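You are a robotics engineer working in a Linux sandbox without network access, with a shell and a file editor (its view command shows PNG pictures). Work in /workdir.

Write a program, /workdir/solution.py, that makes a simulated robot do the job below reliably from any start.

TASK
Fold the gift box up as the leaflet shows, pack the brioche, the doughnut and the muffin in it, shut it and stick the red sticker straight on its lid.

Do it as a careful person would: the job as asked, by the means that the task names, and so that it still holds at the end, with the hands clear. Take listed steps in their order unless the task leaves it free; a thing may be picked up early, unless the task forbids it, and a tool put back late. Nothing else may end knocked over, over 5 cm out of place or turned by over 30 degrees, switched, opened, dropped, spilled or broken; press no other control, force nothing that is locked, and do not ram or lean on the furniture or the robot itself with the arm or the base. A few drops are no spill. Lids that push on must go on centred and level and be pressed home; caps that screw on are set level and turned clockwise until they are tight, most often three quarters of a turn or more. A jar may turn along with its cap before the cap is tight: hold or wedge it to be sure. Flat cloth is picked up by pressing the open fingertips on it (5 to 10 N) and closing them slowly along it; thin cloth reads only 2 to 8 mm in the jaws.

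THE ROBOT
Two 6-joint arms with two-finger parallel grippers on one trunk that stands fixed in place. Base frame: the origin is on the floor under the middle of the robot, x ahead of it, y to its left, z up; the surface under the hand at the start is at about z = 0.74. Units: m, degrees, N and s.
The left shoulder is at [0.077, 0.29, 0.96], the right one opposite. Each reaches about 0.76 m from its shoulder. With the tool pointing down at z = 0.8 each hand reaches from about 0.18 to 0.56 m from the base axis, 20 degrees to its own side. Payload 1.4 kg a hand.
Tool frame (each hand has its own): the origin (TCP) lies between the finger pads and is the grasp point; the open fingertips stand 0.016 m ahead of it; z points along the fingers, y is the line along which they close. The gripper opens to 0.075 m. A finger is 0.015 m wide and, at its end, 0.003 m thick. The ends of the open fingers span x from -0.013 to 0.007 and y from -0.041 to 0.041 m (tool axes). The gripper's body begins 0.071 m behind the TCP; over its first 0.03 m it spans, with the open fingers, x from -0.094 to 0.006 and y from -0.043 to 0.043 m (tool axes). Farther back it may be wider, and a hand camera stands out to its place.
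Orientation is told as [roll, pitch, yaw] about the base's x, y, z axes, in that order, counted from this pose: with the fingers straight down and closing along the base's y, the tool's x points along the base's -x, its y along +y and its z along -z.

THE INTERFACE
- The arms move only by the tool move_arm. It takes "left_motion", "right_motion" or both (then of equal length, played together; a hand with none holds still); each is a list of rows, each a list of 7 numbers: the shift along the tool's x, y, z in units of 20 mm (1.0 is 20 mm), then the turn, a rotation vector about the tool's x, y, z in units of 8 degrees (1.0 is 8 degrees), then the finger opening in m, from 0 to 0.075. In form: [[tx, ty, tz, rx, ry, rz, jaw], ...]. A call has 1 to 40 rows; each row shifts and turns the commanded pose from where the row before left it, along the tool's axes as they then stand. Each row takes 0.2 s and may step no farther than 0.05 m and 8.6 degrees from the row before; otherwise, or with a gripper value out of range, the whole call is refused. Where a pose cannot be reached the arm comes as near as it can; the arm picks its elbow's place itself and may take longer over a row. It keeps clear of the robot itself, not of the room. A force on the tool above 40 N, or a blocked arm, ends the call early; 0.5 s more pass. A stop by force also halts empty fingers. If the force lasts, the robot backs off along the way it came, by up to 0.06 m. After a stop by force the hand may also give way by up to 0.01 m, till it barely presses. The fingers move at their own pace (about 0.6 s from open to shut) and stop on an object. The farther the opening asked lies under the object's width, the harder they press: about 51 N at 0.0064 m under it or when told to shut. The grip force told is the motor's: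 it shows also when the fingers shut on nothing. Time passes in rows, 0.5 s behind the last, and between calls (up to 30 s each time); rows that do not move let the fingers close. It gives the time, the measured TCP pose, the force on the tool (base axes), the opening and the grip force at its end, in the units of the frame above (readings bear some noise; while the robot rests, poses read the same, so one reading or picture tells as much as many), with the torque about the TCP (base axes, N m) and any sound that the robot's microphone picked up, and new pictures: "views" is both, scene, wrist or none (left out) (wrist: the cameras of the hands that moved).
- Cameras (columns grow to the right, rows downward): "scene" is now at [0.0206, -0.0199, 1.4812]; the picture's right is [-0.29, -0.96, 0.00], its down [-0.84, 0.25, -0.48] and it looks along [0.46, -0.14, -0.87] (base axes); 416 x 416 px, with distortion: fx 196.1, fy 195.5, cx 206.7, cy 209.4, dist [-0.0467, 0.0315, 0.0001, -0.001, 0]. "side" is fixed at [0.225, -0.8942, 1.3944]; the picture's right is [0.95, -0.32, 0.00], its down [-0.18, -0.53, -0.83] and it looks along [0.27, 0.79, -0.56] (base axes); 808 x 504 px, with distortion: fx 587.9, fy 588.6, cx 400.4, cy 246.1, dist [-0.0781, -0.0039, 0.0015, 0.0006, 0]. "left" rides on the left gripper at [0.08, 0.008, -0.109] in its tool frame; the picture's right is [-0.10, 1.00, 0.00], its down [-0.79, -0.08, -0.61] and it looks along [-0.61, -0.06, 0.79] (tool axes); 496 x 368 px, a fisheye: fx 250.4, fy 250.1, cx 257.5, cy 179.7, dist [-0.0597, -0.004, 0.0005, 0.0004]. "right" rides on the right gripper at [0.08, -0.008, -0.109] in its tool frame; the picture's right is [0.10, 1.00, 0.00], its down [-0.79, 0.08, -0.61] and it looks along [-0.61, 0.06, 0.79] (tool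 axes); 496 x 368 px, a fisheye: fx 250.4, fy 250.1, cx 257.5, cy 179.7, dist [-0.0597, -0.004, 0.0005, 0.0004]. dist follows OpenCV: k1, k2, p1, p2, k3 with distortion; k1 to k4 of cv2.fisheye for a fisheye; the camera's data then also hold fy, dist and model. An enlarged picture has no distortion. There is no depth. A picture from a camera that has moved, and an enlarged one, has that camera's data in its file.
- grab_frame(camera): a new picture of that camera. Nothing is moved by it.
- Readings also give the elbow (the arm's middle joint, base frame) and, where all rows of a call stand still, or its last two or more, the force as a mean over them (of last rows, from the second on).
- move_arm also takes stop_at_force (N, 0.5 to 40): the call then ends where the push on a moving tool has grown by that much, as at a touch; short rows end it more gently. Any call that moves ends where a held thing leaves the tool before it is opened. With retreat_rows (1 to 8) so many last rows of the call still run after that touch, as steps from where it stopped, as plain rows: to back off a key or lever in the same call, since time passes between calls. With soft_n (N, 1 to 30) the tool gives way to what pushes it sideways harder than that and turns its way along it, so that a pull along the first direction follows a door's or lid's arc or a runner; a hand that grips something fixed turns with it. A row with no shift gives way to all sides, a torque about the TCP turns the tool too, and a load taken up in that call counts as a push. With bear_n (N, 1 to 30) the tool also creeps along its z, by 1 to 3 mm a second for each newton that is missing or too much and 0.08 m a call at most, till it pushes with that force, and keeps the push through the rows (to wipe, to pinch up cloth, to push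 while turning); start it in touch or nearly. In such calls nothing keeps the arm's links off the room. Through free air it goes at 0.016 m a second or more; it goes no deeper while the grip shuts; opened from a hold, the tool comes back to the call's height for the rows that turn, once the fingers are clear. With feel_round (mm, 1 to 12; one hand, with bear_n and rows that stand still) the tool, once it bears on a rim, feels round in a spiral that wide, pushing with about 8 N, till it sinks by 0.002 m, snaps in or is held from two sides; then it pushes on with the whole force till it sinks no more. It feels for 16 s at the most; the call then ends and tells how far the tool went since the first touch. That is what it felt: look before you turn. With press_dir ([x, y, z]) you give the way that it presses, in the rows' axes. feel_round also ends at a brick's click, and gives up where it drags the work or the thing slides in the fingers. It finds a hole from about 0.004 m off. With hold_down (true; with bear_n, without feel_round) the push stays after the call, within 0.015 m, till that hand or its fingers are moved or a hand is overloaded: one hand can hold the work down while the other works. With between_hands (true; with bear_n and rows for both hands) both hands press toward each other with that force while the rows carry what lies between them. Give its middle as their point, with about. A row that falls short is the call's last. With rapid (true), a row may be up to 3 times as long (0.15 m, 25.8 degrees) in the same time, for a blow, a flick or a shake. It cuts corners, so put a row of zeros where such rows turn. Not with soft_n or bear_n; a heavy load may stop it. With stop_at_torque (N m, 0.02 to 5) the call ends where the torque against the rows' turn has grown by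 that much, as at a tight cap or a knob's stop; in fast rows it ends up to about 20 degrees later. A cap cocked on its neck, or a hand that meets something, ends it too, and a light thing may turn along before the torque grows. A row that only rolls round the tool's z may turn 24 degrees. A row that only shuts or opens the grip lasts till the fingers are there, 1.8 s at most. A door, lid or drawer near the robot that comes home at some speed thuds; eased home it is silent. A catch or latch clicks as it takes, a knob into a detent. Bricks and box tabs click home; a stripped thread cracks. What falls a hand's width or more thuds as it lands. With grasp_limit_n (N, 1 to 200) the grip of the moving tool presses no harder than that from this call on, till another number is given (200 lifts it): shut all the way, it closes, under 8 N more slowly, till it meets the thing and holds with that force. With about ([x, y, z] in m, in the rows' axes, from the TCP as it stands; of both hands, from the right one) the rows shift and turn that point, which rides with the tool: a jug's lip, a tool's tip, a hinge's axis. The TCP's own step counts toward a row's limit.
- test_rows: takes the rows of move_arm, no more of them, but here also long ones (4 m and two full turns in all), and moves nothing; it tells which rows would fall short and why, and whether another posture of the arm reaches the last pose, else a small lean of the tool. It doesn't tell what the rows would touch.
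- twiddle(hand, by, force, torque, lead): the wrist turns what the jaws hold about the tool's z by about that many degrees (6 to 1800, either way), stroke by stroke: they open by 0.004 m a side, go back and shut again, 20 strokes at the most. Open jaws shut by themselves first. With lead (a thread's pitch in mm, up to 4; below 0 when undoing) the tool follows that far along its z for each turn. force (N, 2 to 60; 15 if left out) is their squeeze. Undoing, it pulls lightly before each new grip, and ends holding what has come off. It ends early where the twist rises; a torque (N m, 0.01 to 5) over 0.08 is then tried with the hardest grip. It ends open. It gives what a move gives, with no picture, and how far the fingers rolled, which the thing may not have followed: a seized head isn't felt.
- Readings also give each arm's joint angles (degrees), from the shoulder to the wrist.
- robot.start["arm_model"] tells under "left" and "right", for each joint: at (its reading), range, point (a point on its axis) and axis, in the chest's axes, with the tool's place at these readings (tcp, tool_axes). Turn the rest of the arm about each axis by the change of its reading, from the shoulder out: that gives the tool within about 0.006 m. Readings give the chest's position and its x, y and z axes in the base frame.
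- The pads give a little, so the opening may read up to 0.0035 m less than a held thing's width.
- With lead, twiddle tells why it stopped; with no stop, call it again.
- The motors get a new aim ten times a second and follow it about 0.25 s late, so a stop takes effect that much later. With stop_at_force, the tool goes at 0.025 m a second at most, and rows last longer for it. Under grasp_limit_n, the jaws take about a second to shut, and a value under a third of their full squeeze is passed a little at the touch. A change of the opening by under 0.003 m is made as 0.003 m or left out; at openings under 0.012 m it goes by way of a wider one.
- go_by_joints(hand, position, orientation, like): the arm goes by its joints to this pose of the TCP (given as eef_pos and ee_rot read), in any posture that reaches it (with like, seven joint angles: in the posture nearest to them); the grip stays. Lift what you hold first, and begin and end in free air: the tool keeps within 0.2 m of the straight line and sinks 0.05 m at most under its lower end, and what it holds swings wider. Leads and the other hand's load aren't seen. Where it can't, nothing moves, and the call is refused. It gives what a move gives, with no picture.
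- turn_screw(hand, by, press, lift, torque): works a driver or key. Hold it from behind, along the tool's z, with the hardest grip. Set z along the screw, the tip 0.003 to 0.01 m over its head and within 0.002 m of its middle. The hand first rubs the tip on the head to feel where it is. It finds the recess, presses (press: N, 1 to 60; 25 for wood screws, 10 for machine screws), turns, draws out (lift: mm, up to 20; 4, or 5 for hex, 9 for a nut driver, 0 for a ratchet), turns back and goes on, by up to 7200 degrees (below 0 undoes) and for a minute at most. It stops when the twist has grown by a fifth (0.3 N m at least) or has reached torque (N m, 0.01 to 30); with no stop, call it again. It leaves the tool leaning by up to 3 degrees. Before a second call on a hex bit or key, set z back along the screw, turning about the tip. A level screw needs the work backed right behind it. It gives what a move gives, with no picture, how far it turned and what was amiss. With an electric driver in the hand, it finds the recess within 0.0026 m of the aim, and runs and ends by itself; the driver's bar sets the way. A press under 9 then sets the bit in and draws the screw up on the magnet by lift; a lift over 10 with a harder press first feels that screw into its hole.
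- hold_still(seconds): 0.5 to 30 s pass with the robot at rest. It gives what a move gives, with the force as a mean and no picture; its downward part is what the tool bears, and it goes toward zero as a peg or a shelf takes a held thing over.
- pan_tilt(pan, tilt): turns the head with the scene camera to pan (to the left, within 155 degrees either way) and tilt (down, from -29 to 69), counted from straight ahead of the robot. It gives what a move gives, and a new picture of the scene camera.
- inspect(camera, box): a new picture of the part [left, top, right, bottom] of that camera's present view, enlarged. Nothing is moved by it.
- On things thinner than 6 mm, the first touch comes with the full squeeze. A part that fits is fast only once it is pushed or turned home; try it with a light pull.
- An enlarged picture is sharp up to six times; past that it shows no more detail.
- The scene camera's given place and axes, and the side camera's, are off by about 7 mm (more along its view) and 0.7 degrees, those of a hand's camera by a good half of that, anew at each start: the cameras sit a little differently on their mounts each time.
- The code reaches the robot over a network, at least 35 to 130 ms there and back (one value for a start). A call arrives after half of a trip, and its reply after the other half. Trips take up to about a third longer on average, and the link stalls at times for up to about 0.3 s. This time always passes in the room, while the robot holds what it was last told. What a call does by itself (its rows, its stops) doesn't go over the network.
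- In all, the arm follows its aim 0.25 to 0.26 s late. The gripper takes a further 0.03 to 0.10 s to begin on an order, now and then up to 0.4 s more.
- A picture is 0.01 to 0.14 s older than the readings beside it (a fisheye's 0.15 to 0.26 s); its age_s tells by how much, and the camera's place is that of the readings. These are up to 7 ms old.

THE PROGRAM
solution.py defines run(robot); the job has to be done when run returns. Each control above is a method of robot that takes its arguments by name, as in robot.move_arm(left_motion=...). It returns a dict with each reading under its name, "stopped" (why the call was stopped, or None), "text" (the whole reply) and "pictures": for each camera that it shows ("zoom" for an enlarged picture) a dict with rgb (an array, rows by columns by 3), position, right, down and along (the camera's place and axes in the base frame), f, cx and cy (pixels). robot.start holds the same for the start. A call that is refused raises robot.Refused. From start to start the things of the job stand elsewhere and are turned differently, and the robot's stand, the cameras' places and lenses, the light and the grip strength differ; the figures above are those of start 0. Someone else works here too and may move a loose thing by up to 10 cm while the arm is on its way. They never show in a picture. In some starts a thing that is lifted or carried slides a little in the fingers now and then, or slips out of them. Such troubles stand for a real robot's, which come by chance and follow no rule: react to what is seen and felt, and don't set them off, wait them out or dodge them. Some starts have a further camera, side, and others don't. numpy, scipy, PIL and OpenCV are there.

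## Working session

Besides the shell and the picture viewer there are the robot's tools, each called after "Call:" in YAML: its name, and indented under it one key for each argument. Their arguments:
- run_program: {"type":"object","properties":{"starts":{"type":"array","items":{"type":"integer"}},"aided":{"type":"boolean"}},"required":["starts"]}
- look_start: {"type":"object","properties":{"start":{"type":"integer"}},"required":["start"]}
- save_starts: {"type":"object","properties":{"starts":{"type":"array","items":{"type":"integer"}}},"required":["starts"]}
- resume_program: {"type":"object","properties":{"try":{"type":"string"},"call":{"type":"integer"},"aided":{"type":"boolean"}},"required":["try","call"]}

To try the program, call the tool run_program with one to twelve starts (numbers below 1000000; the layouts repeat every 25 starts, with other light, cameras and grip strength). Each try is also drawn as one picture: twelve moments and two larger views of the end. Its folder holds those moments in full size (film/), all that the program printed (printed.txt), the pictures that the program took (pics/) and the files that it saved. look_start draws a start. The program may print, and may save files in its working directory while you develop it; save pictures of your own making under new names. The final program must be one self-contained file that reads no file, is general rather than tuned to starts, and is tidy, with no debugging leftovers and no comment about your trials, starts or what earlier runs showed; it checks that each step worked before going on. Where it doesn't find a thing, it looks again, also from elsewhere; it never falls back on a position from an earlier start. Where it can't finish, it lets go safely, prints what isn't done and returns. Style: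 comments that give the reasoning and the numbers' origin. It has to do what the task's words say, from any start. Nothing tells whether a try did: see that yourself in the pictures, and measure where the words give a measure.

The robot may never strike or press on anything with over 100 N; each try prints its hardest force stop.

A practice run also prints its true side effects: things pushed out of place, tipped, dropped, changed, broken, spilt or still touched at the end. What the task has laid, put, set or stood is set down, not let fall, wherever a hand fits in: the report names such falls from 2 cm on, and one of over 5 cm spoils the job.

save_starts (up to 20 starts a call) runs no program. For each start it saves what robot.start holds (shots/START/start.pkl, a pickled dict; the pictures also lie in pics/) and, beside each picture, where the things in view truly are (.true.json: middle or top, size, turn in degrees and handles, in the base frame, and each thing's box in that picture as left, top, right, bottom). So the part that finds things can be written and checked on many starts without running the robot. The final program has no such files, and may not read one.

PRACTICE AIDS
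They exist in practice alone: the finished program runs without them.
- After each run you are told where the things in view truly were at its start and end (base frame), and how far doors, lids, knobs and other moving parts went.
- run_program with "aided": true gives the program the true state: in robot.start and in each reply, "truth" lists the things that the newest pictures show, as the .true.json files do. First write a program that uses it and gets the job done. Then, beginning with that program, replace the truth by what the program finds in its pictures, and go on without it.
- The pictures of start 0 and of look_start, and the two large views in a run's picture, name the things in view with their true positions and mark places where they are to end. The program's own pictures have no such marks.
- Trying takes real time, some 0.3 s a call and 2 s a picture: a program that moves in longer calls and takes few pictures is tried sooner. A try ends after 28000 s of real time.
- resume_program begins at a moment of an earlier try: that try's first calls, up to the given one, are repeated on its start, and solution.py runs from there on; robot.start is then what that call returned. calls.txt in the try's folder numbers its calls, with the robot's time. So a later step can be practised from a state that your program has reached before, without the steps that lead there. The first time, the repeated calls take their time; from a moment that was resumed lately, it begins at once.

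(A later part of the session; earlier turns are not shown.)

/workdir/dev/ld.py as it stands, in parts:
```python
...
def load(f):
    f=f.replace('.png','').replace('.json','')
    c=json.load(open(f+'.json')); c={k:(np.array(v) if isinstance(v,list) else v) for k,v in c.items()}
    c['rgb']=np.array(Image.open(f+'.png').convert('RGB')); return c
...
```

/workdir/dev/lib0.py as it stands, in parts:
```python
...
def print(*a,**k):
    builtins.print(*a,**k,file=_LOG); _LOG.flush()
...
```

```bash
cd /workdir; ls dev runs; wc -l dev/*.py
```

```text
dev:
a1.py
a2.py
a3.py
a4.py
a5.py
a6.py
blank_rect.png
boxmodel.py
cal.pkl
e1.py
e10.py
e11.py
e12.py
e13.py
e14.py
e15.py
e2.py
e3.py
e4.py
e5.py
e6.py
e7.py
e8.py
e9.py
ld.py
lib0.py
lib1.py
m.png
montage.py
u.py

runs:
003_start0
004_start0
005_start16
006_start22
007_start21
008_start21
009_start21
010_start21
011_start21
012_start21
013_start21
014_start21
015_start21
016_start21
017_start21
018_start21
019_start21
020_start21
021_start21
022_start21
023_start21
   18 dev/a1.py
   20 dev/a2.py
   27 dev/a3.py
   12 dev/a4.py
   57 dev/a5.py
   10 dev/a6.py
  136 dev/boxmodel.py
   25 dev/e1.py
   42 dev/e10.py
   42 dev/e11.py
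   33 dev/e12.py
   30 dev/e13.py
   31 dev/e14.py
   35 dev/e15.py
   23 dev/e2.py
   30 dev/e3.py
   24 dev/e4.py
   24 dev/e5.py
   18 dev/e6.py
   28 dev/e7.py
   17 dev/e8.py
   29 dev/e9.py
   13 dev/ld.py
   70 dev/lib0.py
  114 dev/lib1.py
   15 dev/montage.py
   25 dev/u.py
  948 total
```

```bash
cd /workdir; cat dev/lib0.py dev/boxmodel.py dev/lib1.py
```

```text
import time, pickle
import numpy as np, cv2
from scipy.spatial.transform import Rotation as Rot
np.set_printoptions(precision=4, suppress=True, linewidth=160)
R0=np.diag([-1.,1.,-1.])
def A(*v): return np.array(v,float)
def unit(v): v=np.asarray(v,float); return v/np.linalg.norm(v)
def rot(axis,deg): return Rot.from_rotvec(unit(axis)*np.radians(deg)).as_matrix()
def rpy(r,p,y): return Rot.from_euler('xyz',[r,p,y],degrees=True).as_matrix()@R0
def to_rpy(R): return Rot.from_matrix(R@R0).as_euler('xyz',degrees=True)
class Bot:
    def __init__(s,robot):
        s.robot=robot; s.last=robot.start; s.log=[]
        s.cmd={h:s.pose(h) for h in('left','right')}
        s.jaw={h:float(np.clip(s.last[h+'_gripper_width'],0,0.075)) for h in('left','right')}
    def pose(s,h): return A(*s.last[h+'_eef_pos']), rpy(*s.last[h+'_ee_rot'])
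    def show(s,h,tag=''):
        r=s.last; p,R=s.pose(h)
        print(tag,h[0],'t',r['clock'],'p',p,'rot',r[h+'_ee_rot'],'d',np.round((p-s.cmd[h][0])*1000,1),'F',r[h+'_contact_force'],'w',r[h+'_gripper_width'],'stop',r['stopped'])
    def rows(s,h,wps,step=0.03,turn=8):
        p,R=s.cmd[h]; out=[]
        for (p1,R1,j) in wps:
            rv=Rot.from_matrix(R.T@R1).as_rotvec()
            n=max(1,int(np.ceil(max(np.linalg.norm(p1-p)/step,np.degrees(np.linalg.norm(rv))/turn)-1e-6)))
            d=(p1-p)/n
            for k in range(n):
                out.append([*(R.T@d/0.02),*(np.degrees(rv)/n/8),j]); R=R@Rot.from_rotvec(rv/n).as_matrix()
            p=p1
        return [[float(x) for x in r] for r in out],(p,R)
    def go(s,h,p=None,R=None,jaw=None,step=0.03,turn=8,**kw):
        p=s.cmd[h][0] if p is None else A(*p); R=s.cmd[h][1] if R is None else R
        if jaw is not None: s.jaw[h]=jaw
        rows,end=s.rows(h,[(p,R,s.jaw[h])],step,turn)
        for i in range(0,len(rows),40):
            s.last=s.robot.move_arm(**{h+'_motion':rows[i:i+40]},**kw)
        s.cmd[h]=end
        return s.last
import builtins
_LOG=open('log.txt','w')
def print(*a,**k):
    builtins.print(*a,**k,file=_LOG); _LOG.flush()
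def project(cam,P):
    P=np.asarray(P,float); d=P-cam['position']
    x,y,z=d@A(*cam['right']),d@A(*cam['down']),d@A(*cam['along'])
    k=cam.get('dist')
    if k is None: u,v=x/z,y/z
    elif cam['model']=='fisheye':
        r=np.hypot(x,y)+1e-12; t=np.arctan2(r,z); t2=t*t
        s=t*(1+t2*(k[0]+t2*(k[1]+t2*(k[2]+t2*k[3]))))/r; u,v=x*s,y*s
    else:
        a,b=x/z,y/z; r2=a*a+b*b; s=1+r2*(k[0]+r2*(k[1]+r2*k[4]))
        u=a*s+2*k[2]*a*b+k[3]*(r2+2*a*a); v=b*s+k[2]*(r2+2*b*b)+2*k[3]*a*b
    return np.stack([cam['f']*u+cam['cx'],cam.get('fy',cam['f'])*v+cam['cy']],-1)
def zoom(robot,cam,name,P,half):
    u,v=project(cam,P); return robot.inspect(camera=name,box=[int(u-half),int(v-half),int(u+half),int(v+half)])
def truth(r,name):
    for t in r.get('truth',[]):
        if t['name']==name: return t
def angles(r):
    o=' '.join(f"{t['name'][9:]}={t['now']}" for t in r['truth'] if 'now' in t and abs(t['now'])>0.6)
    b=truth(r,'gift box')
    return (f"box {b['centre']} {b['yaw']} tilt {b['tilt']} " if b else '')+o
def frame(z,y):
    z=unit(z); y=unit(np.asarray(y,float)-z*np.dot(y,z)); return np.stack([np.cross(y,z),y,z],1)
def path(b,h,wps,step=0.01,turn=8,**kw):
    rows,end=b.rows(h,wps,step,turn)
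    for i in range(0,len(rows),40):
        b.last=b.robot.move_arm(**{h+'_motion':rows[i:i+40]},**kw)
    b.cmd[h]=end; b.jaw[h]=wps[-1][2]
    return b.last
# ---- the blank: (u, v) in mm; u to the lid, v to the left
def mirror(pts): return [(u,-v) for u,v in pts]
def both(pts): return pts+mirror(pts)[::-1]
EAR=[(54.5,113.5),(54.5,158.7),(58,162),(91,162),(105,137),(106.5,113.5)]
PANELS={
 'base':(None,None,[(-52,-115.7),(-52,115.7),(52,115.7),(52,-115.7)]),
 'front':('base',('u',-52),both([(-52,113.9),(-108.2,113.9),(-108.2,10.8),(-102.8,9.5),(-99,5.6),(-97.3,0.5)])),
 'back':('base',('u',52),both([(52,113.9),(107.8,113.9)])),
 'lid':('back',('u',107.8),both([(107.8,108),(209.3,108)])),
 'tuck':('lid',('u',209.3),both([(209.3,103.6),(239.2,103.6),(245.8,102.1),(253.3,97.5),(258.4,89.8),(260.2,81)]))}
for side,sg in(('L',1),('R',-1)):
    m=(lambda p:p) if sg>0 else mirror
    PANELS.update({
     'fear'+side:('front',('v',113.5*sg),m([(-u,v) for u,v in EAR])),
     'bear'+side:('back',('v',113.5*sg),m(EAR)),
     'outer'+side:('base',('v',115.7*sg),m([(-53,115.7),(-53,171.8),(53,171.8),(53,115.7)])),
     'top'+side:('outer'+side,('v',171.8*sg),m([(-50,171.8),(-49.8,176.4),(49.8,176.4),(50,171.8)])),
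     'inner'+side:('top'+side,('v',176.4*sg),m([(-49.8,176.4),(-47,231.8),(47,231.8),(49.8,176.4)])),
     'wing'+side:('lid',('v',107.7*sg),m([(110.3,107.7),(111.3,116.3),(114.5,123.3),(120,131),(130.5,141),(140.2,148.2),(153.5,155.8),(187.8,155.8),(205.3,107.7)]))})
HINGES=[n for n in PANELS if n!='base']
def panel_frames(ang):
    """For each panel (R, t): flat point (u, v, 0) in m -> box frame."""
    F={'base':(np.eye(3),A(0,0,0.00075))}
    for n in HINGES:
        parent,(ax,c),_=PANELS[n]; a=np.radians(ang.get(n,0.0))*np.sign(c); cs,sn=np.cos(a),np.sin(a)
        if ax=='u': R=np.array([[cs,0,-sn],[0,1,0],[sn,0,cs]]); p=A(c/1000,0,0)
        else: R=np.array([[1,0,0],[0,cs,-sn],[0,sn,cs]]); p=A(0,c/1000,0)
        Rp,tp=F[parent]; F[n]=(Rp@R,tp+Rp@(p-R@p))
    return F
def _samples():
    out={}
    for n,(_,_,poly) in PANELS.items():
        P=np.array(poly,float)/1000; Q=np.roll(P,-1,0)
        sg=np.sign(np.sum(P[:,0]*Q[:,1]-P[:,1]*Q[:,0])); pts=[];tan=[];nor=[]
        for a,b in zip(P,Q):
            L=np.linalg.norm(b-a); k=int(L/0.004+0.3)
            t=(b-a)/L
            for s in (np.arange(k)+0.5)/max(k,1):
                pts.append([*(a+s*(b-a)),0]); tan.append([*t,0]); nor.append([sg*t[1],-sg*t[0],0])
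        out[n]=(np.array(pts),np.array(tan),np.array(nor))
    return out
SAMPLES=_samples()
NAMES=list(PANELS)
OWNER=np.concatenate([[i]*len(SAMPLES[n][0]) for i,n in enumerate(NAMES)])
def _masks():
    out={}
    for n,(_,_,poly) in PANELS.items():
        m=np.zeros((1100,1100),np.uint8); cv2.fillPoly(m,[np.round((np.array(poly)[:,::-1]+275)*2).astype(np.int32)],1); out[n]=m.astype(bool)
    return out
MASKS=_masks()
def edge_points(F,k=0):
    return np.concatenate([SAMPLES[n][k]@F[n][0].T+(F[n][1] if k==0 else 0) for n in NAMES])
def first_hit(F,eye,D):
    """Index of the panel that each ray meets first (-1: none), and how far along."""
    best=np.full(len(D),np.inf); who=np.full(len(D),-1)
    for i,n in enumerate(NAMES):
        R,t=F[n]; o=(eye-t)@R; d=D@R
        s=-o[2]/np.where(np.abs(d[:,2])<1e-9,1e-9,d[:,2])
        ij=np.clip(np.round((o[:2]+s[:,None]*d[:,:2])*2000+550),0,1099).astype(int)
        hit=MASKS[n][ij[:,0],ij[:,1]]&(s>0)&(s<best)
        best[hit]=s[hit]; who[hit]=i
    return who,best
def visible_edges(F,eye):
    """For each edge sample: seen?, the panel behind it, and the outward direction across the view."""
    P,T,N=edge_points(F),edge_points(F,1),edge_points(F,2)
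    V=P-eye; V/=np.linalg.norm(V,axis=1,keepdims=True)
    O=np.cross(V,T); O/=np.linalg.norm(O,axis=1,keepdims=True)+1e-12
    face=np.sum(O*N,1); O*=np.sign(face)[:,None]
    win,_=first_hit(F,eye,P-0.0012*O-eye); wout,_=first_hit(F,eye,P+0.003*O-eye)
    return (win==OWNER)&(np.abs(face)>0.12),wout,O
def sample(img,uv):
    sh=uv.shape[:-1]; uv=uv.reshape(sh[0],-1,2).astype(np.float32)
    o=cv2.remap(img,uv[...,0],uv[...,1],cv2.INTER_LINEAR,borderMode=cv2.BORDER_CONSTANT)
    return o.reshape(*sh,*img.shape[2:])
def fit_box(cam,R,t,ang,free=(),dof='xyzabc',reach=(0.012,0.006,0.003,0.002),prior=None):
    """Fits the box's pose (R, t) and the hinges in free to the picture's edges."""
    img=cv2.GaussianBlur(cam['rgb'].astype(np.float32),(0,0),0.7)
    ang=dict(ang); eye_w=A(*cam['position']); cols=['xyzabc'.index(c) for c in dof]
    for r in reach:
        F=panel_frames(ang); eye=(eye_w-t)@R
        seen,behind,O=visible_edges(F,eye); sil=seen&(behind<0); idx=np.flatnonzero(sil)
        P=edge_points(F)[idx]; O=O[idx]
        K=25; s=np.linspace(-r-0.002,r+0.002,2*K+1)
        uv=project(cam,(P[:,None]+s[None,:,None]*O[:,None])@R.T+t)
        c=sample(img,uv); red=c[...,0]-c[...,1]; tone=red/(c[...,0]+c[...,1]+20)
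        pink=(tone>0.045)&(tone<0.33)&(c[...,2]>0.78*c[...,1]); green=tone<-0.035
        px=np.linalg.norm(uv[:,-1]-uv[:,0],axis=1)/(s[-1]-s[0])
        w=max(2,int(np.ceil(max(0.0012,2.2/np.median(px))/(s[1]-s[0]))))
        g=np.zeros_like(red); g[:,1:-1]=red[:,:-2]-red[:,2:]
        ok=np.zeros_like(pink); ok[:,w:-w]=pink[:,:-2*w]&green[:,2*w:]
        sc=np.where(ok,g,0)*np.exp(-0.5*(s/r)**2); j=sc.argmax(1); n=np.arange(len(j)); good=sc[n,j]>0
        win=np.clip(j[:,None]+np.arange(-w,w+1),0,2*K); gw=np.maximum(g[n[:,None],win],0)**2
        off=(gw*s[win]).sum(1)/(gw.sum(1)+1e-9)
        idx,P,O,off=idx[good],P[good],O[good],off[good]
        if len(idx)<15: return None
        # the measured edge lies in a plane through the eye; Gauss-Newton on the distance to it
        Q=(P+off[:,None]*O)@R.T+t; Tn=edge_points(F,1)[idx]@R.T
        Nw=np.cross(Q-eye_w,Tn); Nw/=np.linalg.norm(Nw,axis=1,keepdims=True)
        for _ in range(4):
            F=panel_frames(ang); Pb=edge_points(F)[idx]; Pw=Pb@R.T+t
            e=np.sum((Pw-Q)*Nw,1)
            J=np.c_[Nw,np.cross(Pw-t,Nw)][:,cols]
            for h in free:
                d=(edge_points(panel_frames({**ang,h:ang.get(h,0)+1}))[idx]-Pb)@R.T
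                J=np.c_[J,np.sum(d*Nw,1)*57.3]
            sig=max(0.0004,1.5*np.median(np.abs(e))); wt=1/(1+(e/sig/1.5)**2)
            H=J.T@(J*wt[:,None]); x=-np.linalg.solve(H+1e-5*np.eye(len(H)),J.T@(wt*e))
            d=np.zeros(6); d[cols]=x[:len(cols)]
            t=t+d[:3]; R=Rot.from_rotvec(d[3:]).as_matrix()@R
            for h,a in zip(free,x[len(cols):]): ang[h]=ang.get(h,0)+np.degrees(a)
    return dict(R=R,t=t,ang=ang,n=int((np.abs(e)<0.001).sum()),of=int(sil.sum()),rms=float(np.median(np.abs(e))),cov=np.linalg.inv(H+1e-9*np.eye(len(H)))*0.001**2)
def draw_box(cam,R,t,ang,col=(0,255,255),img=None):
    img=cam['rgb'].copy() if img is None else img
    F=panel_frames(ang); seen,_,_=visible_edges(F,(A(*cam['position'])-t)@R)
    for u,v in project(cam,edge_points(F)[seen]@R.T+t):
        if 0<=u<img.shape[1]-1 and 0<=v<img.shape[0]-1: img[int(round(v)),int(round(u))]=col
    return img
class Arm:
    def __init__(s,model,origin):
        k=[0,1,3,4,5,6]
        s.q0=A(*model['at'])[k]; s.lim=np.array(model['range'])[k]; s.pt=np.array(model['point'])[k]+origin
        s.ax=np.array([unit(model['axis'][i]) for i in k]); s.tcp=A(*model['tcp'])+origin
        s.R=Rot.from_matrix(np.array(model['tool_axes']).T).as_matrix()
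    def fk(s,q):
        R=np.eye(3); t=np.zeros(3); pts=[]; axs=[]
        for Ri,p,a in zip(Rot.from_rotvec(s.ax*np.radians(q-s.q0)[:,None]).as_matrix(),s.pt,s.ax):
            pts.append(R@p+t); axs.append(R@a); t=t+R@(p-Ri@p); R=R@Ri
        return R@s.tcp+t,R@s.R,np.array(pts),np.array(axs)
    def ik(s,p,R,q):
        q=q.copy()
        for _ in range(40):
            p1,R1,pts,axs=s.fk(q); e=np.r_[p-p1,0.2*Rot.from_matrix(R@R1.T).as_rotvec()]
            if np.linalg.norm(e)<2e-4: return q
            J=np.r_[np.cross(axs,p1-pts).T,0.2*axs.T]
            d=np.degrees(J.T@np.linalg.solve(J@J.T+1e-5*np.eye(6),e)); q+=d*min(1,25/np.abs(d).max())
        return None
TABLE=0.74
JOINTS=[0,1,3,4,5,6]
TIP=A(0.0055,0.0015,0.016)
def rays(cam,uv):
    """Unit rays through pixels of an enlarged (undistorted) picture."""
    uv=np.asarray(uv,float); d=((uv[...,0]-cam['cx'])/cam['f'])[...,None]*cam['right']+((uv[...,1]-cam['cy'])/cam['f'])[...,None]*cam['down']+cam['along']
    return d/np.linalg.norm(d,axis=-1,keepdims=True)
def moved(cam,R,t):
    c=dict(cam); c['position']=R@cam['position']+t
    for k in('right','down','along'): c[k]=R@cam[k]
    return c
def tones(rgb):
    c=rgb.astype(np.float32); tone=(c[...,0]-c[...,1])/(c[...,0]+c[...,1]+20)
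    return (tone>0.045)&(tone<0.33)&(c[...,2]>0.78*c[...,1]), tone<-0.035
class Hand:
    def __init__(s,job,name):
        s.job=job; s.name=name; s.sg=1 if name=='left' else -1
        st=job.robot.start; s.arm=Arm(st['arm_model'][name],A(*st['chest position']))
        s.jaw=float(np.clip(st[name+'_gripper_width'],0,0.075)); s.sync()
        s.dp=np.zeros(3); s.dR=np.eye(3); s.mount=(np.eye(3),np.zeros(3))
    def read(s): r=s.job.last; return A(*r[s.name+'_eef_pos']),rpy(*r[s.name+'_ee_rot'])
    def sync(s): s.cp,s.cR=s.read()
    def pose(s): p,R=s.read(); return p+s.dp,s.dR@R
    def aim(s): return s.cp+s.dp,s.dR@s.cR
    def q(s): return A(*s.job.last[s.name+'_joint angles'])[JOINTS]
    def force(s): return A(*s.job.last.get(s.name+'_mean force',s.job.last[s.name+'_contact_force']))
    def width(s): return s.job.last[s.name+'_gripper_width']
    def steps(s,wps,step,turn):
        p,R=s.cp,s.cR; out=[]
        for p1,R1,jaw in wps:
            p1=p1-s.dp; R1=s.dR.T@R1; rv=Rot.from_matrix(R.T@R1).as_rotvec()
            n=max(1,int(np.ceil(max(np.linalg.norm(p1-p)/step,np.degrees(np.linalg.norm(rv))/turn)-1e-6)))
            out+=[(p+(p1-p)*k/n,R@Rot.from_rotvec(rv*k/n).as_matrix(),jaw) for k in range(1,n+1)]
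            p,R=p1,R1
        return out
    def rows(s,poses):
        out=[]
        for p,R,jaw in poses:
            out.append([float(x) for x in(*(s.cR.T@(p-s.cp)/0.02),*(np.degrees(Rot.from_matrix(s.cR.T@R).as_rotvec())/8),jaw)])
            s.cp,s.cR,s.jaw=p,R,jaw
        return out
    def move(s,wps,step=0.03,turn=8,**kw): return s.job.move({s:wps},step,turn,**kw)
    def go(s,p=None,R=None,jaw=None,**kw):
        a=s.aim(); return s.move([(a[0] if p is None else A(*p),a[1] if R is None else R,s.jaw if jaw is None else jaw)],**kw)
    def in_tool(s,cam):
        p,R=s.read(); return moved(cam,R.T,-R.T@p)
    def camera(s,cam=None):
        cam=cam or s.job.call('grab_frame',camera=s.name)['pictures'][s.name]
        p,R=s.pose(); return moved(moved(s.in_tool(cam),*s.mount),R,p)
    def calibrate(s):
        full=s.in_tool(s.job.robot.start['pictures'][s.name]) if False else s.in_tool(s.job.call('grab_frame',camera=s.name)['pictures'][s.name])
        tips=[TIP*A(1,sg,1)+A(0,sg*s.width()/2,0) for sg in(-1,1)]
        u,v=project(full,(tips[0]+tips[1])/2)
        cam=s.in_tool(s.job.call('inspect',camera=s.name,box=[int(u-100),int(v-74),int(u+100),int(v+74)])['pictures']['zoom'])
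        g=cv2.GaussianBlur(cam['rgb'].max(2).astype(np.float32),(0,0),0.8); found=[]
        for tip in tips:
            u,v=np.round(project(cam,tip)).astype(int); r=int(0.016*cam['f']/0.15)
            u0,v0=max(0,u-r),max(0,v-r); w=g[v0:v+int(1.5*r),u0:u+r]
            bg,fg=np.percentile(w[:r//3],30),np.percentile(w[-r//2:],15)
            _,lab,stats,_=cv2.connectedComponentsWithStats((w<min((bg+fg)/2,1.5*fg+15)).astype(np.uint8))
            ys,xs=np.nonzero(lab==1+np.argmax(stats[1:,4])); top=ys.min()
            found.append((u0+xs[ys<top+r/14].mean(),v0+top-0.5))
        r0,r1=rays(cam,found); n=unit(np.cross(r0,r1)); gap=tips[1]-tips[0]
        flat=unit(gap-n*(gap@n))*np.linalg.norm(gap)
        a,b=np.linalg.lstsq(np.c_[-r0,r1],flat,rcond=None)[0]
        R=Rot.from_rotvec(np.cross(unit(flat),unit(gap))).as_matrix()
        s.mount=(R,tips[0]-R@(cam['position']+a*r0))
        print(s.name,'mount',np.round((R@cam['position']+s.mount[1]-cam['position'])*1000,1),np.degrees(Rot.from_matrix(R).as_rotvec()).round(2))
    def look(s,free=(),cam=None,reach=(0.016,0.010,0.005,0.003,0.002)):
        j=s.job; cam=s.camera(cam); f=fit_box(cam,j.B,j.C,j.ang,free,reach=reach)
        if f is None: print('no fit'); return None
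        ER=j.B@f['R'].T; p,_=s.pose(); d=ER@(p-f['t'])+j.C-p
        s.dp=s.dp+d; s.dR=ER@s.dR; j.ang.update(f['ang'])
        print('  look',s.name,f['n'],f['of'],'d',(d*1000).round(1),'dp',(s.dp*1000).round(1),'dR',np.degrees(Rot.from_matrix(s.dR).as_rotvec()).round(1),{h:round(j.ang[h],1) for h in free})
        return f
class Job:
    def __init__(s,robot):
        s.robot=robot; s.last=robot.start; s.L=Hand(s,'left'); s.R=Hand(s,'right'); s.ang={}
    def call(s,name,**kw):
        r=getattr(s.robot,name)(**kw); s.reply=r
        if 'left_eef_pos' in r: s.last=r
        return r
    def move(s,plan,step=0.03,turn=8,**kw):
        poses={h:h.steps(w,step,turn) for h,w in plan.items()}; n=max(len(p) for p in poses.values())
        for p in poses.values(): p+=[p[-1]]*(n-len(p))
        for i in range(0,n,40):
            r=s.call('move_arm',**{h.name+'_motion':h.rows(p[i:i+40]) for h,p in poses.items()},**kw)
            extra=[l for l in r['text'].split('\n') if not l.startswith(('left_','right_','chest','head','clock','left joints','right joints','stops so far'))]
            if extra: print('  !!',extra)
            if r['stopped'] or 'out of reach' in r['text']:
                print('  STOP',r['stopped'])
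                for h in poses: h.sync()
                return False
        return True
    def W(s,u,v,w): return s.C+s.B@A(u,v,w)/1000
    def local(s,p): return s.B.T@(p-s.C)*1000
    def scene(s,P=None,half=0.3):
        P=s.W(50,0,0) if P is None else P; u,v=project(s.wide,P); r=half*s.wide['f']/np.linalg.norm(P-s.wide['position'])
        return moved(s.call('inspect',camera='scene',box=[int(u-r),int(v-r),int(u+r),int(v+r)])['pictures']['zoom'],*s.scene_fix)
    def from_truth(s):
        c=truth(s.last,'gift box'); s.C=A(*c['centre']); s.C[2]=TABLE; s.B=rot([0,0,1],c['yaw']+90)
        s.wide=s.call('pan_tilt',pan=0,tilt=64)['pictures']['scene']; s.scene_fix=(np.eye(3),np.zeros(3))
def short(r): return angles(r).replace('right ','R').replace('left ','L').replace(' wall','').replace('tilt 0 ','')
def ang(j,name):
    key={'fear':'front ear','bear':'back ear','inner':'inner wall','outer':'outer wall','top':'wall top','wing':'lid wing'}
    n='gift box '+({'L':'left ','R':'right '}[name[-1]]+key[name[:-1]] if name[-1] in'LR' else {'front':'front wall','back':'back wall','lid':'lid','tuck':'tuck flap'}[name])
    t=truth(j.reply,n); return t['now'] if t else None
def retruth(j):
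    c=truth(j.last,'gift box'); j.C=A(*c['centre']); j.C[2]=TABLE; j.B=rot([0,0,1],c['yaw']+90)
def begin(robot):
    j=Job(robot); j.from_truth(); W=j.W; L,R=j.L,j.R
    j.move({L:[(W(0,200,130),j.B@rpy(0,0,0),0.075)],R:[(W(-10,-15,110),j.B@rpy(0,0,0),0.075)]}); R.calibrate(); R.look()
    j.move({R:[(W(0,-200,130),j.B@rpy(0,0,0),0.075)],L:[(W(-10,15,110),j.B@rpy(0,0,0),0.075)]}); L.calibrate(); L.look()
    return j,W,L,R
```

```bash
cd /workdir; cat dev/e14.py; echo ------; cat dev/e15.py; cat runs/022*/log.txt | head -60
```

```text
def run(robot):
    j,W,L,R=begin(robot)
    def st(tag,pic=False):
        if pic: j.call('inspect',camera='right',box=[200-22,150-22,200+22,150+22])
        o=[]
        for h in(L,R):
            p,Rm=h.pose(); o+=[j.local(p+Rm@A(0,h.sg*h.width()/2,0.016)).round(0),h.force().round(0)]
        print(tag,*o,short(j.last)[33:])
    def both(pts,step=0.02,**kw):
        def tip(h,u,v,w,tilt): Rr=j.B@rpy(-h.sg*tilt,0,0); return (W(u,h.sg*v,w)-Rr@A(0,h.sg*0.0375,0.016),Rr,0.075)
        return j.move({h:[tip(h,*p) for p in pts] for h in(L,R)},step,**kw)
    def squeeze(u,hinge,Lh,t,pre,name):
        retruth(j); e=hinge+Lh; print('TRIAL',name,t,pre)
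        both([(u,e+10,60,t)],0.03); both([(u,e+10,15,t)]); L.look(); R.look()
        both([(u,e+8,-3,t),(u,e-pre,-3,t)],0.008); st('push',1)
        both([(u,e-pre,38,t)],0.008); st('up')
        ok=min(ang(j,name+'L') or 0,ang(j,name+'R') or 0)>15
        def arc(a): r=32; return (u,hinge+r*np.cos(np.radians(a)),r*np.sin(np.radians(a)),np.interp(a,[60,120],[40,20]))
        if ok:
          both([(u,e+10,20,t),(u,e+10,0,t)]); st('rest')
          for top,hold in((90,0),(90,20),(120,0),(150,0),(175,0),(175,20)):
            both([(u,e+10,0,t),(u,e-22,2,t),(u,hinge+12,22,t)],0.01); st('in')
            both([arc(a) for a in range(80,top+1,5)]); st(('to',top))
            if hold: j.call('hold_still',seconds=hold); st('  held')
            both([arc(a) for a in range(top,69,-10)]+[(u,e+10,15,t)]); st('  back'); j.call('hold_still',seconds=5); st('  5s')
        both([(u,e+10,15,t),(u,e+10,110,t)]); st('away')
        return ok
    for t in(40,45,40):
        if squeeze(-72,113.5,48.5,t,40,'fear'): break
    j.call('hold_still',seconds=30); st('30s')
    j.call('hold_still',seconds=30); st('60s')
------
def run(robot):
    j,W,L,R=begin(robot)
    def st(tag,pic=False):
        if pic: j.call('inspect',camera='right',box=[200-22,150-22,200+22,150+22])
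        o=[]
        for h in(L,R):
            p,Rm=h.pose(); o+=[j.local(p+Rm@A(0,h.sg*h.width()/2,0.016)).round(0),h.force().round(0)]
        print(tag,*o,short(j.last)[33:])
    def both(pts,step=0.02,**kw):
        def tip(h,u,v,w,tilt): Rr=j.B@rpy(-h.sg*tilt,0,0); return (W(u,h.sg*v,w)-Rr@A(0,h.sg*0.0375,0.016),Rr,0.075)
        return j.move({h:[tip(h,*p) for p in pts] for h in(L,R)},step,**kw)
    def squeeze(u,hinge,Lh,t,pre,name):
        retruth(j); e=hinge+Lh; print('TRIAL',name,t,pre)
        both([(u,e+10,60,t)],0.03); both([(u,e+10,15,t)]); L.look(); R.look()
        both([(u,e+6,-1,t),(u,e-4,-1,t),(u,e-pre,4,t)],0.008); st('push',1)
        both([(u,e-pre,38,t)],0.008); st('up')
        ok=min(ang(j,name+'L') or 0,ang(j,name+'R') or 0)>15
        def arc(a): r=32; return (u,hinge+r*np.cos(np.radians(a)),r*np.sin(np.radians(a)),np.interp(a,[60,120],[40,20]))
        if ok:
          both([(u,e+10,20,t),(u,e+10,2,t)]); st('rest')
          both([(u,e-22,5,t),(u,hinge+12,22,t)],0.01); st('in')
          for top,hold in((175,0),(175,10),(175,30),(175,60),(175,120)):
            both([arc(a) for a in range(80,top+1,5)]); st(('to',top,hold))
            for k in range(0,hold,30): j.call('hold_still',seconds=min(30,hold))
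            both([arc(a) for a in range(top,69,-10)]); st('  back')
          both([(u,e,70,20)]); both([(u,hinge-45,70,20),(u,hinge-45,25,20)]); st('inside')
          for a in(80,45,10):
            both([(u,hinge+30*np.cos(np.radians(b))-4,30*np.sin(np.radians(b))+3,10) for b in range(130,a-1,-10)]); st(('rev',a))
            both([(u,hinge+30*np.cos(np.radians(b))-4,30*np.sin(np.radians(b))+3,10) for b in range(a,151,10)]); st('  back')
          both([(u,hinge-30,110,20)]); return True
        both([(u,e+10,15,t),(u,e+10,110,t)]); st('away')
        return ok
    for t in(40,45,40):
        if squeeze(-72,113.5,48.5,t,40,'fear'): break
    j.call('hold_still',seconds=30); st('30s')
right mount [ 1.2  2.1 -3. ] [ 0.12  0.   -0.21]
  look right 258 417 d [ 3.6 -6.1 -2.3] dp [ 3.6 -6.1 -2.3] dR [-0.7  1.3 -0.8] {}
left mount [-6.4 -1.2  5. ] [-0.11  0.    0.2 ]
  look left 231 417 d [ 3.9  9.4 -2.8] dp [ 3.9  9.4 -2.8] dR [ 1.9  1.4 -0.2] {}
TRIAL fear 40 40
  look left 191 405 d [-3.3 -5.   1.6] dp [ 0.6  4.4 -1.2] dR [ 0.8  1.6 -0. ] {}
  look right 162 405 d [0.1 2.5 3.3] dp [ 3.7 -3.6  1. ] dR [ 0.3  2.1 -0.7] {}
push [-75. 161.   2.] [-1. 20. 24.] [ -67. -152.    2.] [  0. -16.  18.] 
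up [-75. 155.  24.] [0. 8. 3.] [ -68. -149.   28.] [ 2. -7.  3.] Lfront ear=23.4 Rfront ear=29.9
rest [-70. 173.   2.] [-1.  0.  2.] [ -72. -172.    2.] [ 0. -2.  5.] Rfront ear=10.4 Lfront ear=6.6
in [-74. 130.  19.] [ 0.  1. -0.] [ -75. -127.   20.] [ 2.  0. -2.] ilt 5 Lfront ear=21.2 Rfront ear=32.4
('to', 90) [-74. 118.  30.] [-2.  1.  0.] [ -76. -117.   31.] [-1. -1.  0.] tilt 6 Lfront ear=43.1 Rfront ear=57.1
  back [-68. 172.  16.] [ 0. -0.  0.] [ -73. -171.   17.] [-0.  1.  0.] Rfront ear=26.6 Lfront ear=18.6
  5s [-68. 172.  16.] [-0. -0.  0.] [ -73. -171.   17.] [-0.  0.  0.] Rfront ear=26.6 Lfront ear=18.6
in [-73. 128.  19.] [ 0.  0. -0.] [ -76. -127.   19.] [-1. -0.  1.] tilt 1 Lfront ear=42.1 Rfront ear=48.5
('to', 90) [-74. 119.  30.] [-1.  2.  0.] [ -76. -118.   31.] [ 1. -2. -1.] tilt 2 Lfront ear=62.3 Rfront ear=63.3
  held [-73. 119.  30.] [-0.  1. -0.] [ -75. -117.   31.] [-0. -1. -0.] tilt 2 Rfront ear=66.3 Lfront ear=62.6
  back [-69. 171.  16.] [ 1. -1.  1.] [ -71. -171.   18.] [-1. -0.  1.] Rfront ear=37.3 Lfront ear=35.1
  5s [-69. 172.  16.] [ 0. -0.  0.] [ -71. -171.   18.] [-0.  0.  0.] Rfront ear=37.3 Lfront ear=35.1
in [-73. 128.  20.] [-0.  1. -1.] [ -75. -126.   21.] [ 0.  0. -1.] tilt 1 Lfront ear=46.2 Rfront ear=50.4
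('to', 120) [-73. 103.  27.] [-1.  1.  1.] [ -75. -102.   29.] [-1. -1.  1.] tilt 1 Lfront ear=91.6 Rfront ear=122.0
  back [-69. 171.  17.] [-1. -1.  0.] [ -72. -171.   17.] [-1.  0.  0.] Rfront ear=62.0 Lfront ear=45.9 Router=0.7 Rback ear=1.0
  5s [-69. 172.  17.] [-0. -0.  0.] [ -72. -171.   17.] [-0.  0.  0.] Rfront ear=62.0 Lfront ear=45.9 Router=0.7 Rback ear=1.0
  !! ['stopped in row 6 (left hand): the force on the tool passed its limit at 40 N (the readings are from after the stop); the commanded pose is now the measured one']
  STOP stopped in row 6 (left hand): the force on the tool passed its limit at 40 N (the readings are from after the stop); the commanded pose is now the measured one
in [-70. 160.   3.] [-0.  1.  1.] [ -72. -155.    3.] [-0.  1. -1.] Rfront ear=62.0 Lfront ear=45.9 Router=0.7 Rback ear=1.0
('to', 150) [-74.  89.  18.] [-0.  1.  2.] [-73. -90.  17.] [-1. -1.  1.] Lfront ear=136.2 Rfront ear=152.2
  back [-70. 172.  16.] [0. 0. 1.] [ -70. -173.   15.] [ 1.  1. -1.] Rfront ear=79.0 Lfront ear=69.8 Rback ear=1.0
  5s [-70. 172.  16.] [-0. -0.  0.] [ -71. -173.   15.] [0. 0. 0.] Rfront ear=79.0 Lfront ear=69.8 Rback ear=1.0
in [-74. 127.  20.] [ 0.  1. -0.] [ -73. -127.   21.] [ 0.  0. -0.] Lfront ear=69.8 Rfront ear=79.0
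('to', 175) [-73.  84.   8.] [-0.  2.  3.] [-73. -85.   8.] [-1. -2.  3.] front ear=172.0 Rfront ear=172.0
  back [-70. 172.  16.] [-1. -0.  1.] [ -70. -173.   18.] [-1.  1.  1.] front ear=91.9 Lfront ear=91.1 Rback ear=1.0
  5s [-70. 172.  16.] [ 0. -0.  0.] [ -70. -173.   18.] [-0. -0.  0.] front ear=91.9 Lfront ear=91.1 Rback ear=1.0
in [-74. 126.  20.] [-1.  0. -2.] [ -73. -127.   21.] [-0.  0.  0.] front ear=91.1 Rfront ear=91.9 Rback ear=1.0
('to', 175) [-73.  83.   8.] [-2.  2.  4.] [-72. -84.   8.] [ 0. -1.  2.] Lfront ear=172.0 Rfront ear=172.0
  held [-73.  83.   8.] [-1.  2.  3.] [-72. -84.   8.] [-0. -2.  4.] front ear=172.0 Rfront ear=172.0
  back [-70. 171.  16.] [-1. -0.  1.] [ -69. -173.   16.] [-1.  1.  1.] Lfront ear=103.8 Rfront ear=103.9 Rback ear=1.0
  5s [-70. 171.  16.] [-0. -0.  0.] [ -69. -173.   16.] [-0.  0.  0.] Lfront ear=103.8 Rfront ear=103.9 Rback ear=1.0
away [-73. 173. 107.] [0. 1. 0.] [ -74. -174.  107.] [ 0. -0. -0.] Lfront ear=103.8 Rfront ear=103.9 Rback ear=1.0
30s [-72. 172. 107.] [ 0. -0. -0.] [ -73. -174.  107.] [ 0.  0. -0.] Lfront ear=103.8 Rfront ear=103.9 Rback ear=1.0
60s [-72. 172. 108.] [ 0. -0. -0.] [ -72. -174.  108.] [ 0. -0. -0.] Lfront ear=103.8 Rfront ear=103.9 Rback ear=1.0
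```

```bash
cd /workdir; ls start0/pics shots/21 shots/21/pics; ls runs/022_start21 runs/022_start21/film; cat shots/21/pics/*scene.true.json | python3 -c "
import json,sys
d=json.load(sys.stdin)
print(type(d))
for t in (d if isinstance(d,list) else d.get('things',d)): print(t)
"
```

```text
shots/21:
pics
start.pkl

shots/21/pics:
000_left.json
000_left.png
000_left.true.json
000_right.json
000_right.png
000_right.true.json
000_scene.json
000_scene.png
000_scene.true.json
000_side.json
000_side.png
000_side.true.json

start0/pics:
000_left.json
000_left.png
000_right.json
000_right.png
000_scene.json
000_scene.png
000_side.json
000_side.png
runs/022_start21:
calls.txt
film
film.png
log.txt
pics
printed.txt
solution.py

runs/022_start21/film:
00_0s.png
01_7s.png
02_13s.png
03_27s.png
04_58s.png
05_70s.png
06_76s.png
07_91s.png
08_107s.png
09_137s.png
10_169s.png
11_200s.png
<class 'dict'>
{'name': 'gift box', 'centre': [0.389, -0.005, 0.741], 'size': [0.231, 0.104, 0.002], 'yaw': -88.0, 'tilt': 0, 'foot_top_z': [0.74, 0.742], 'box': [187, 221, 237, 240]}
{'name': 'brioche', 'centre': [0.395, 0.295, 0.757], 'corners': [[0.42, 0.295, 0.751], [0.395, 0.32, 0.754], [0.37, 0.295, 0.752], [0.395, 0.27, 0.751]], 'top_z': 0.776, 'box': [147, 221, 156, 231]}
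{'name': 'gift box inside', 'top': [0.393, -0.005, 0.742], 'size': [0.192, 0.078], 'yaw': -88.0}
{'name': 'doughnut', 'centre': [0.486, 0.296, 0.758], 'corners': [[0.509, 0.287, 0.751], [0.493, 0.318, 0.751], [0.462, 0.302, 0.75], [0.472, 0.274, 0.758]], 'top_z': 0.776, 'box': [151, 210, 159, 215]}
{'name': 'muffin', 'centre': [0.575, 0.292, 0.758], 'corners': [[0.6, 0.289, 0.754], [0.585, 0.316, 0.758], [0.553, 0.305, 0.758], [0.566, 0.273, 0.758]], 'top_z': 0.776}
{'name': 'red sticker', 'centre': [0.529, -0.349, 0.815], 'size': [0.06, 0.07, 0.0], 'yaw': -90.0, 'tilt': 0, 'foot_top_z': [0.815, 0.816], 'box': [275, 194, 289, 205]}
{'name': 'gift box left front ear', 'centre': [0.306, 0.129, 0.741], 'handles': [[0.31, 0.146, 0.741]], 'moves': 'turns', 'axis': [1.0, 0.03, 0.0], 'pivot': [0.305, 0.106, 0.741], 'now': -0.0, 'shut_open': [90.0, 0.0], 'box': [177, 240, 187, 250]}
{'name': 'gift box left wall top', 'centre': [0.383, 0.169, 0.741], 'moves': 'turns', 'axis': [1.0, 0.03, 0.0], 'pivot': [0.384, 0.167, 0.741], 'now': 0.0, 'shut_open': [90.0, 0.0]}
{'name': 'gift box left inner wall', 'centre': [0.383, 0.199, 0.741], 'handles': [[0.382, 0.219, 0.741]], 'moves': 'turns', 'axis': [1.0, 0.03, 0.0], 'pivot': [0.383, 0.172, 0.741], 'now': 0.0, 'shut_open': [90.0, 0.0], 'box': [163, 221, 177, 239]}
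{'name': 'gift box left outer wall', 'centre': [0.384, 0.139, 0.741], 'moves': 'turns', 'axis': [1.0, 0.03, 0.0], 'pivot': [0.385, 0.111, 0.741], 'now': 0.0, 'shut_open': [90.0, 0.0], 'box': [175, 220, 188, 240]}
{'name': 'gift box left back ear', 'centre': [0.463, 0.133, 0.741], 'handles': [[0.459, 0.151, 0.741]], 'moves': 'turns', 'axis': [1.0, 0.03, 0.0], 'pivot': [0.466, 0.111, 0.741], 'now': 0.0, 'shut_open': [90.0, 0.0], 'box': [180, 211, 190, 220]}
{'name': 'gift box front wall', 'centre': [0.309, -0.007, 0.741], 'moves': 'turns', 'axis': [-0.03, 1.0, 0.0], 'pivot': [0.337, -0.006, 0.741], 'now': -0.0, 'shut_open': [90.0, 0.0], 'box': [186, 239, 237, 251]}
{'name': 'cocoa bun packet', 'centre': [0.455, -0.64, 0.819], 'size': [0.114, 0.042, 0.158], 'yaw': -90.0, 'tilt': 0, 'foot_top_z': [0.74, 0.898], 'box': [333, 204, 370, 225]}
{'name': 'gift box right inner wall', 'centre': [0.394, -0.209, 0.741], 'handles': [[0.395, -0.229, 0.741]], 'moves': 'turns', 'axis': [-1.0, -0.03, 0.0], 'pivot': [0.394, -0.181, 0.741], 'now': 0.0, 'shut_open': [90.0, 0.0], 'box': [246, 221, 261, 239]}
{'name': 'green label clip', 'centre': [0.36, -0.695, 0.777], 'size': [0.062, 0.01, 0.03], 'yaw': -90.0, 'tilt': 0, 'foot_top_z': [0.762, 0.792], 'box': [353, 234, 371, 239]}
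{'name': 'gift box back wall', 'centre': [0.469, -0.003, 0.741], 'moves': 'turns', 'axis': [0.03, -1.0, 0.0], 'pivot': [0.441, -0.003, 0.741], 'now': -0.0, 'shut_open': [90.0, 0.0], 'box': [189, 211, 234, 221]}
```

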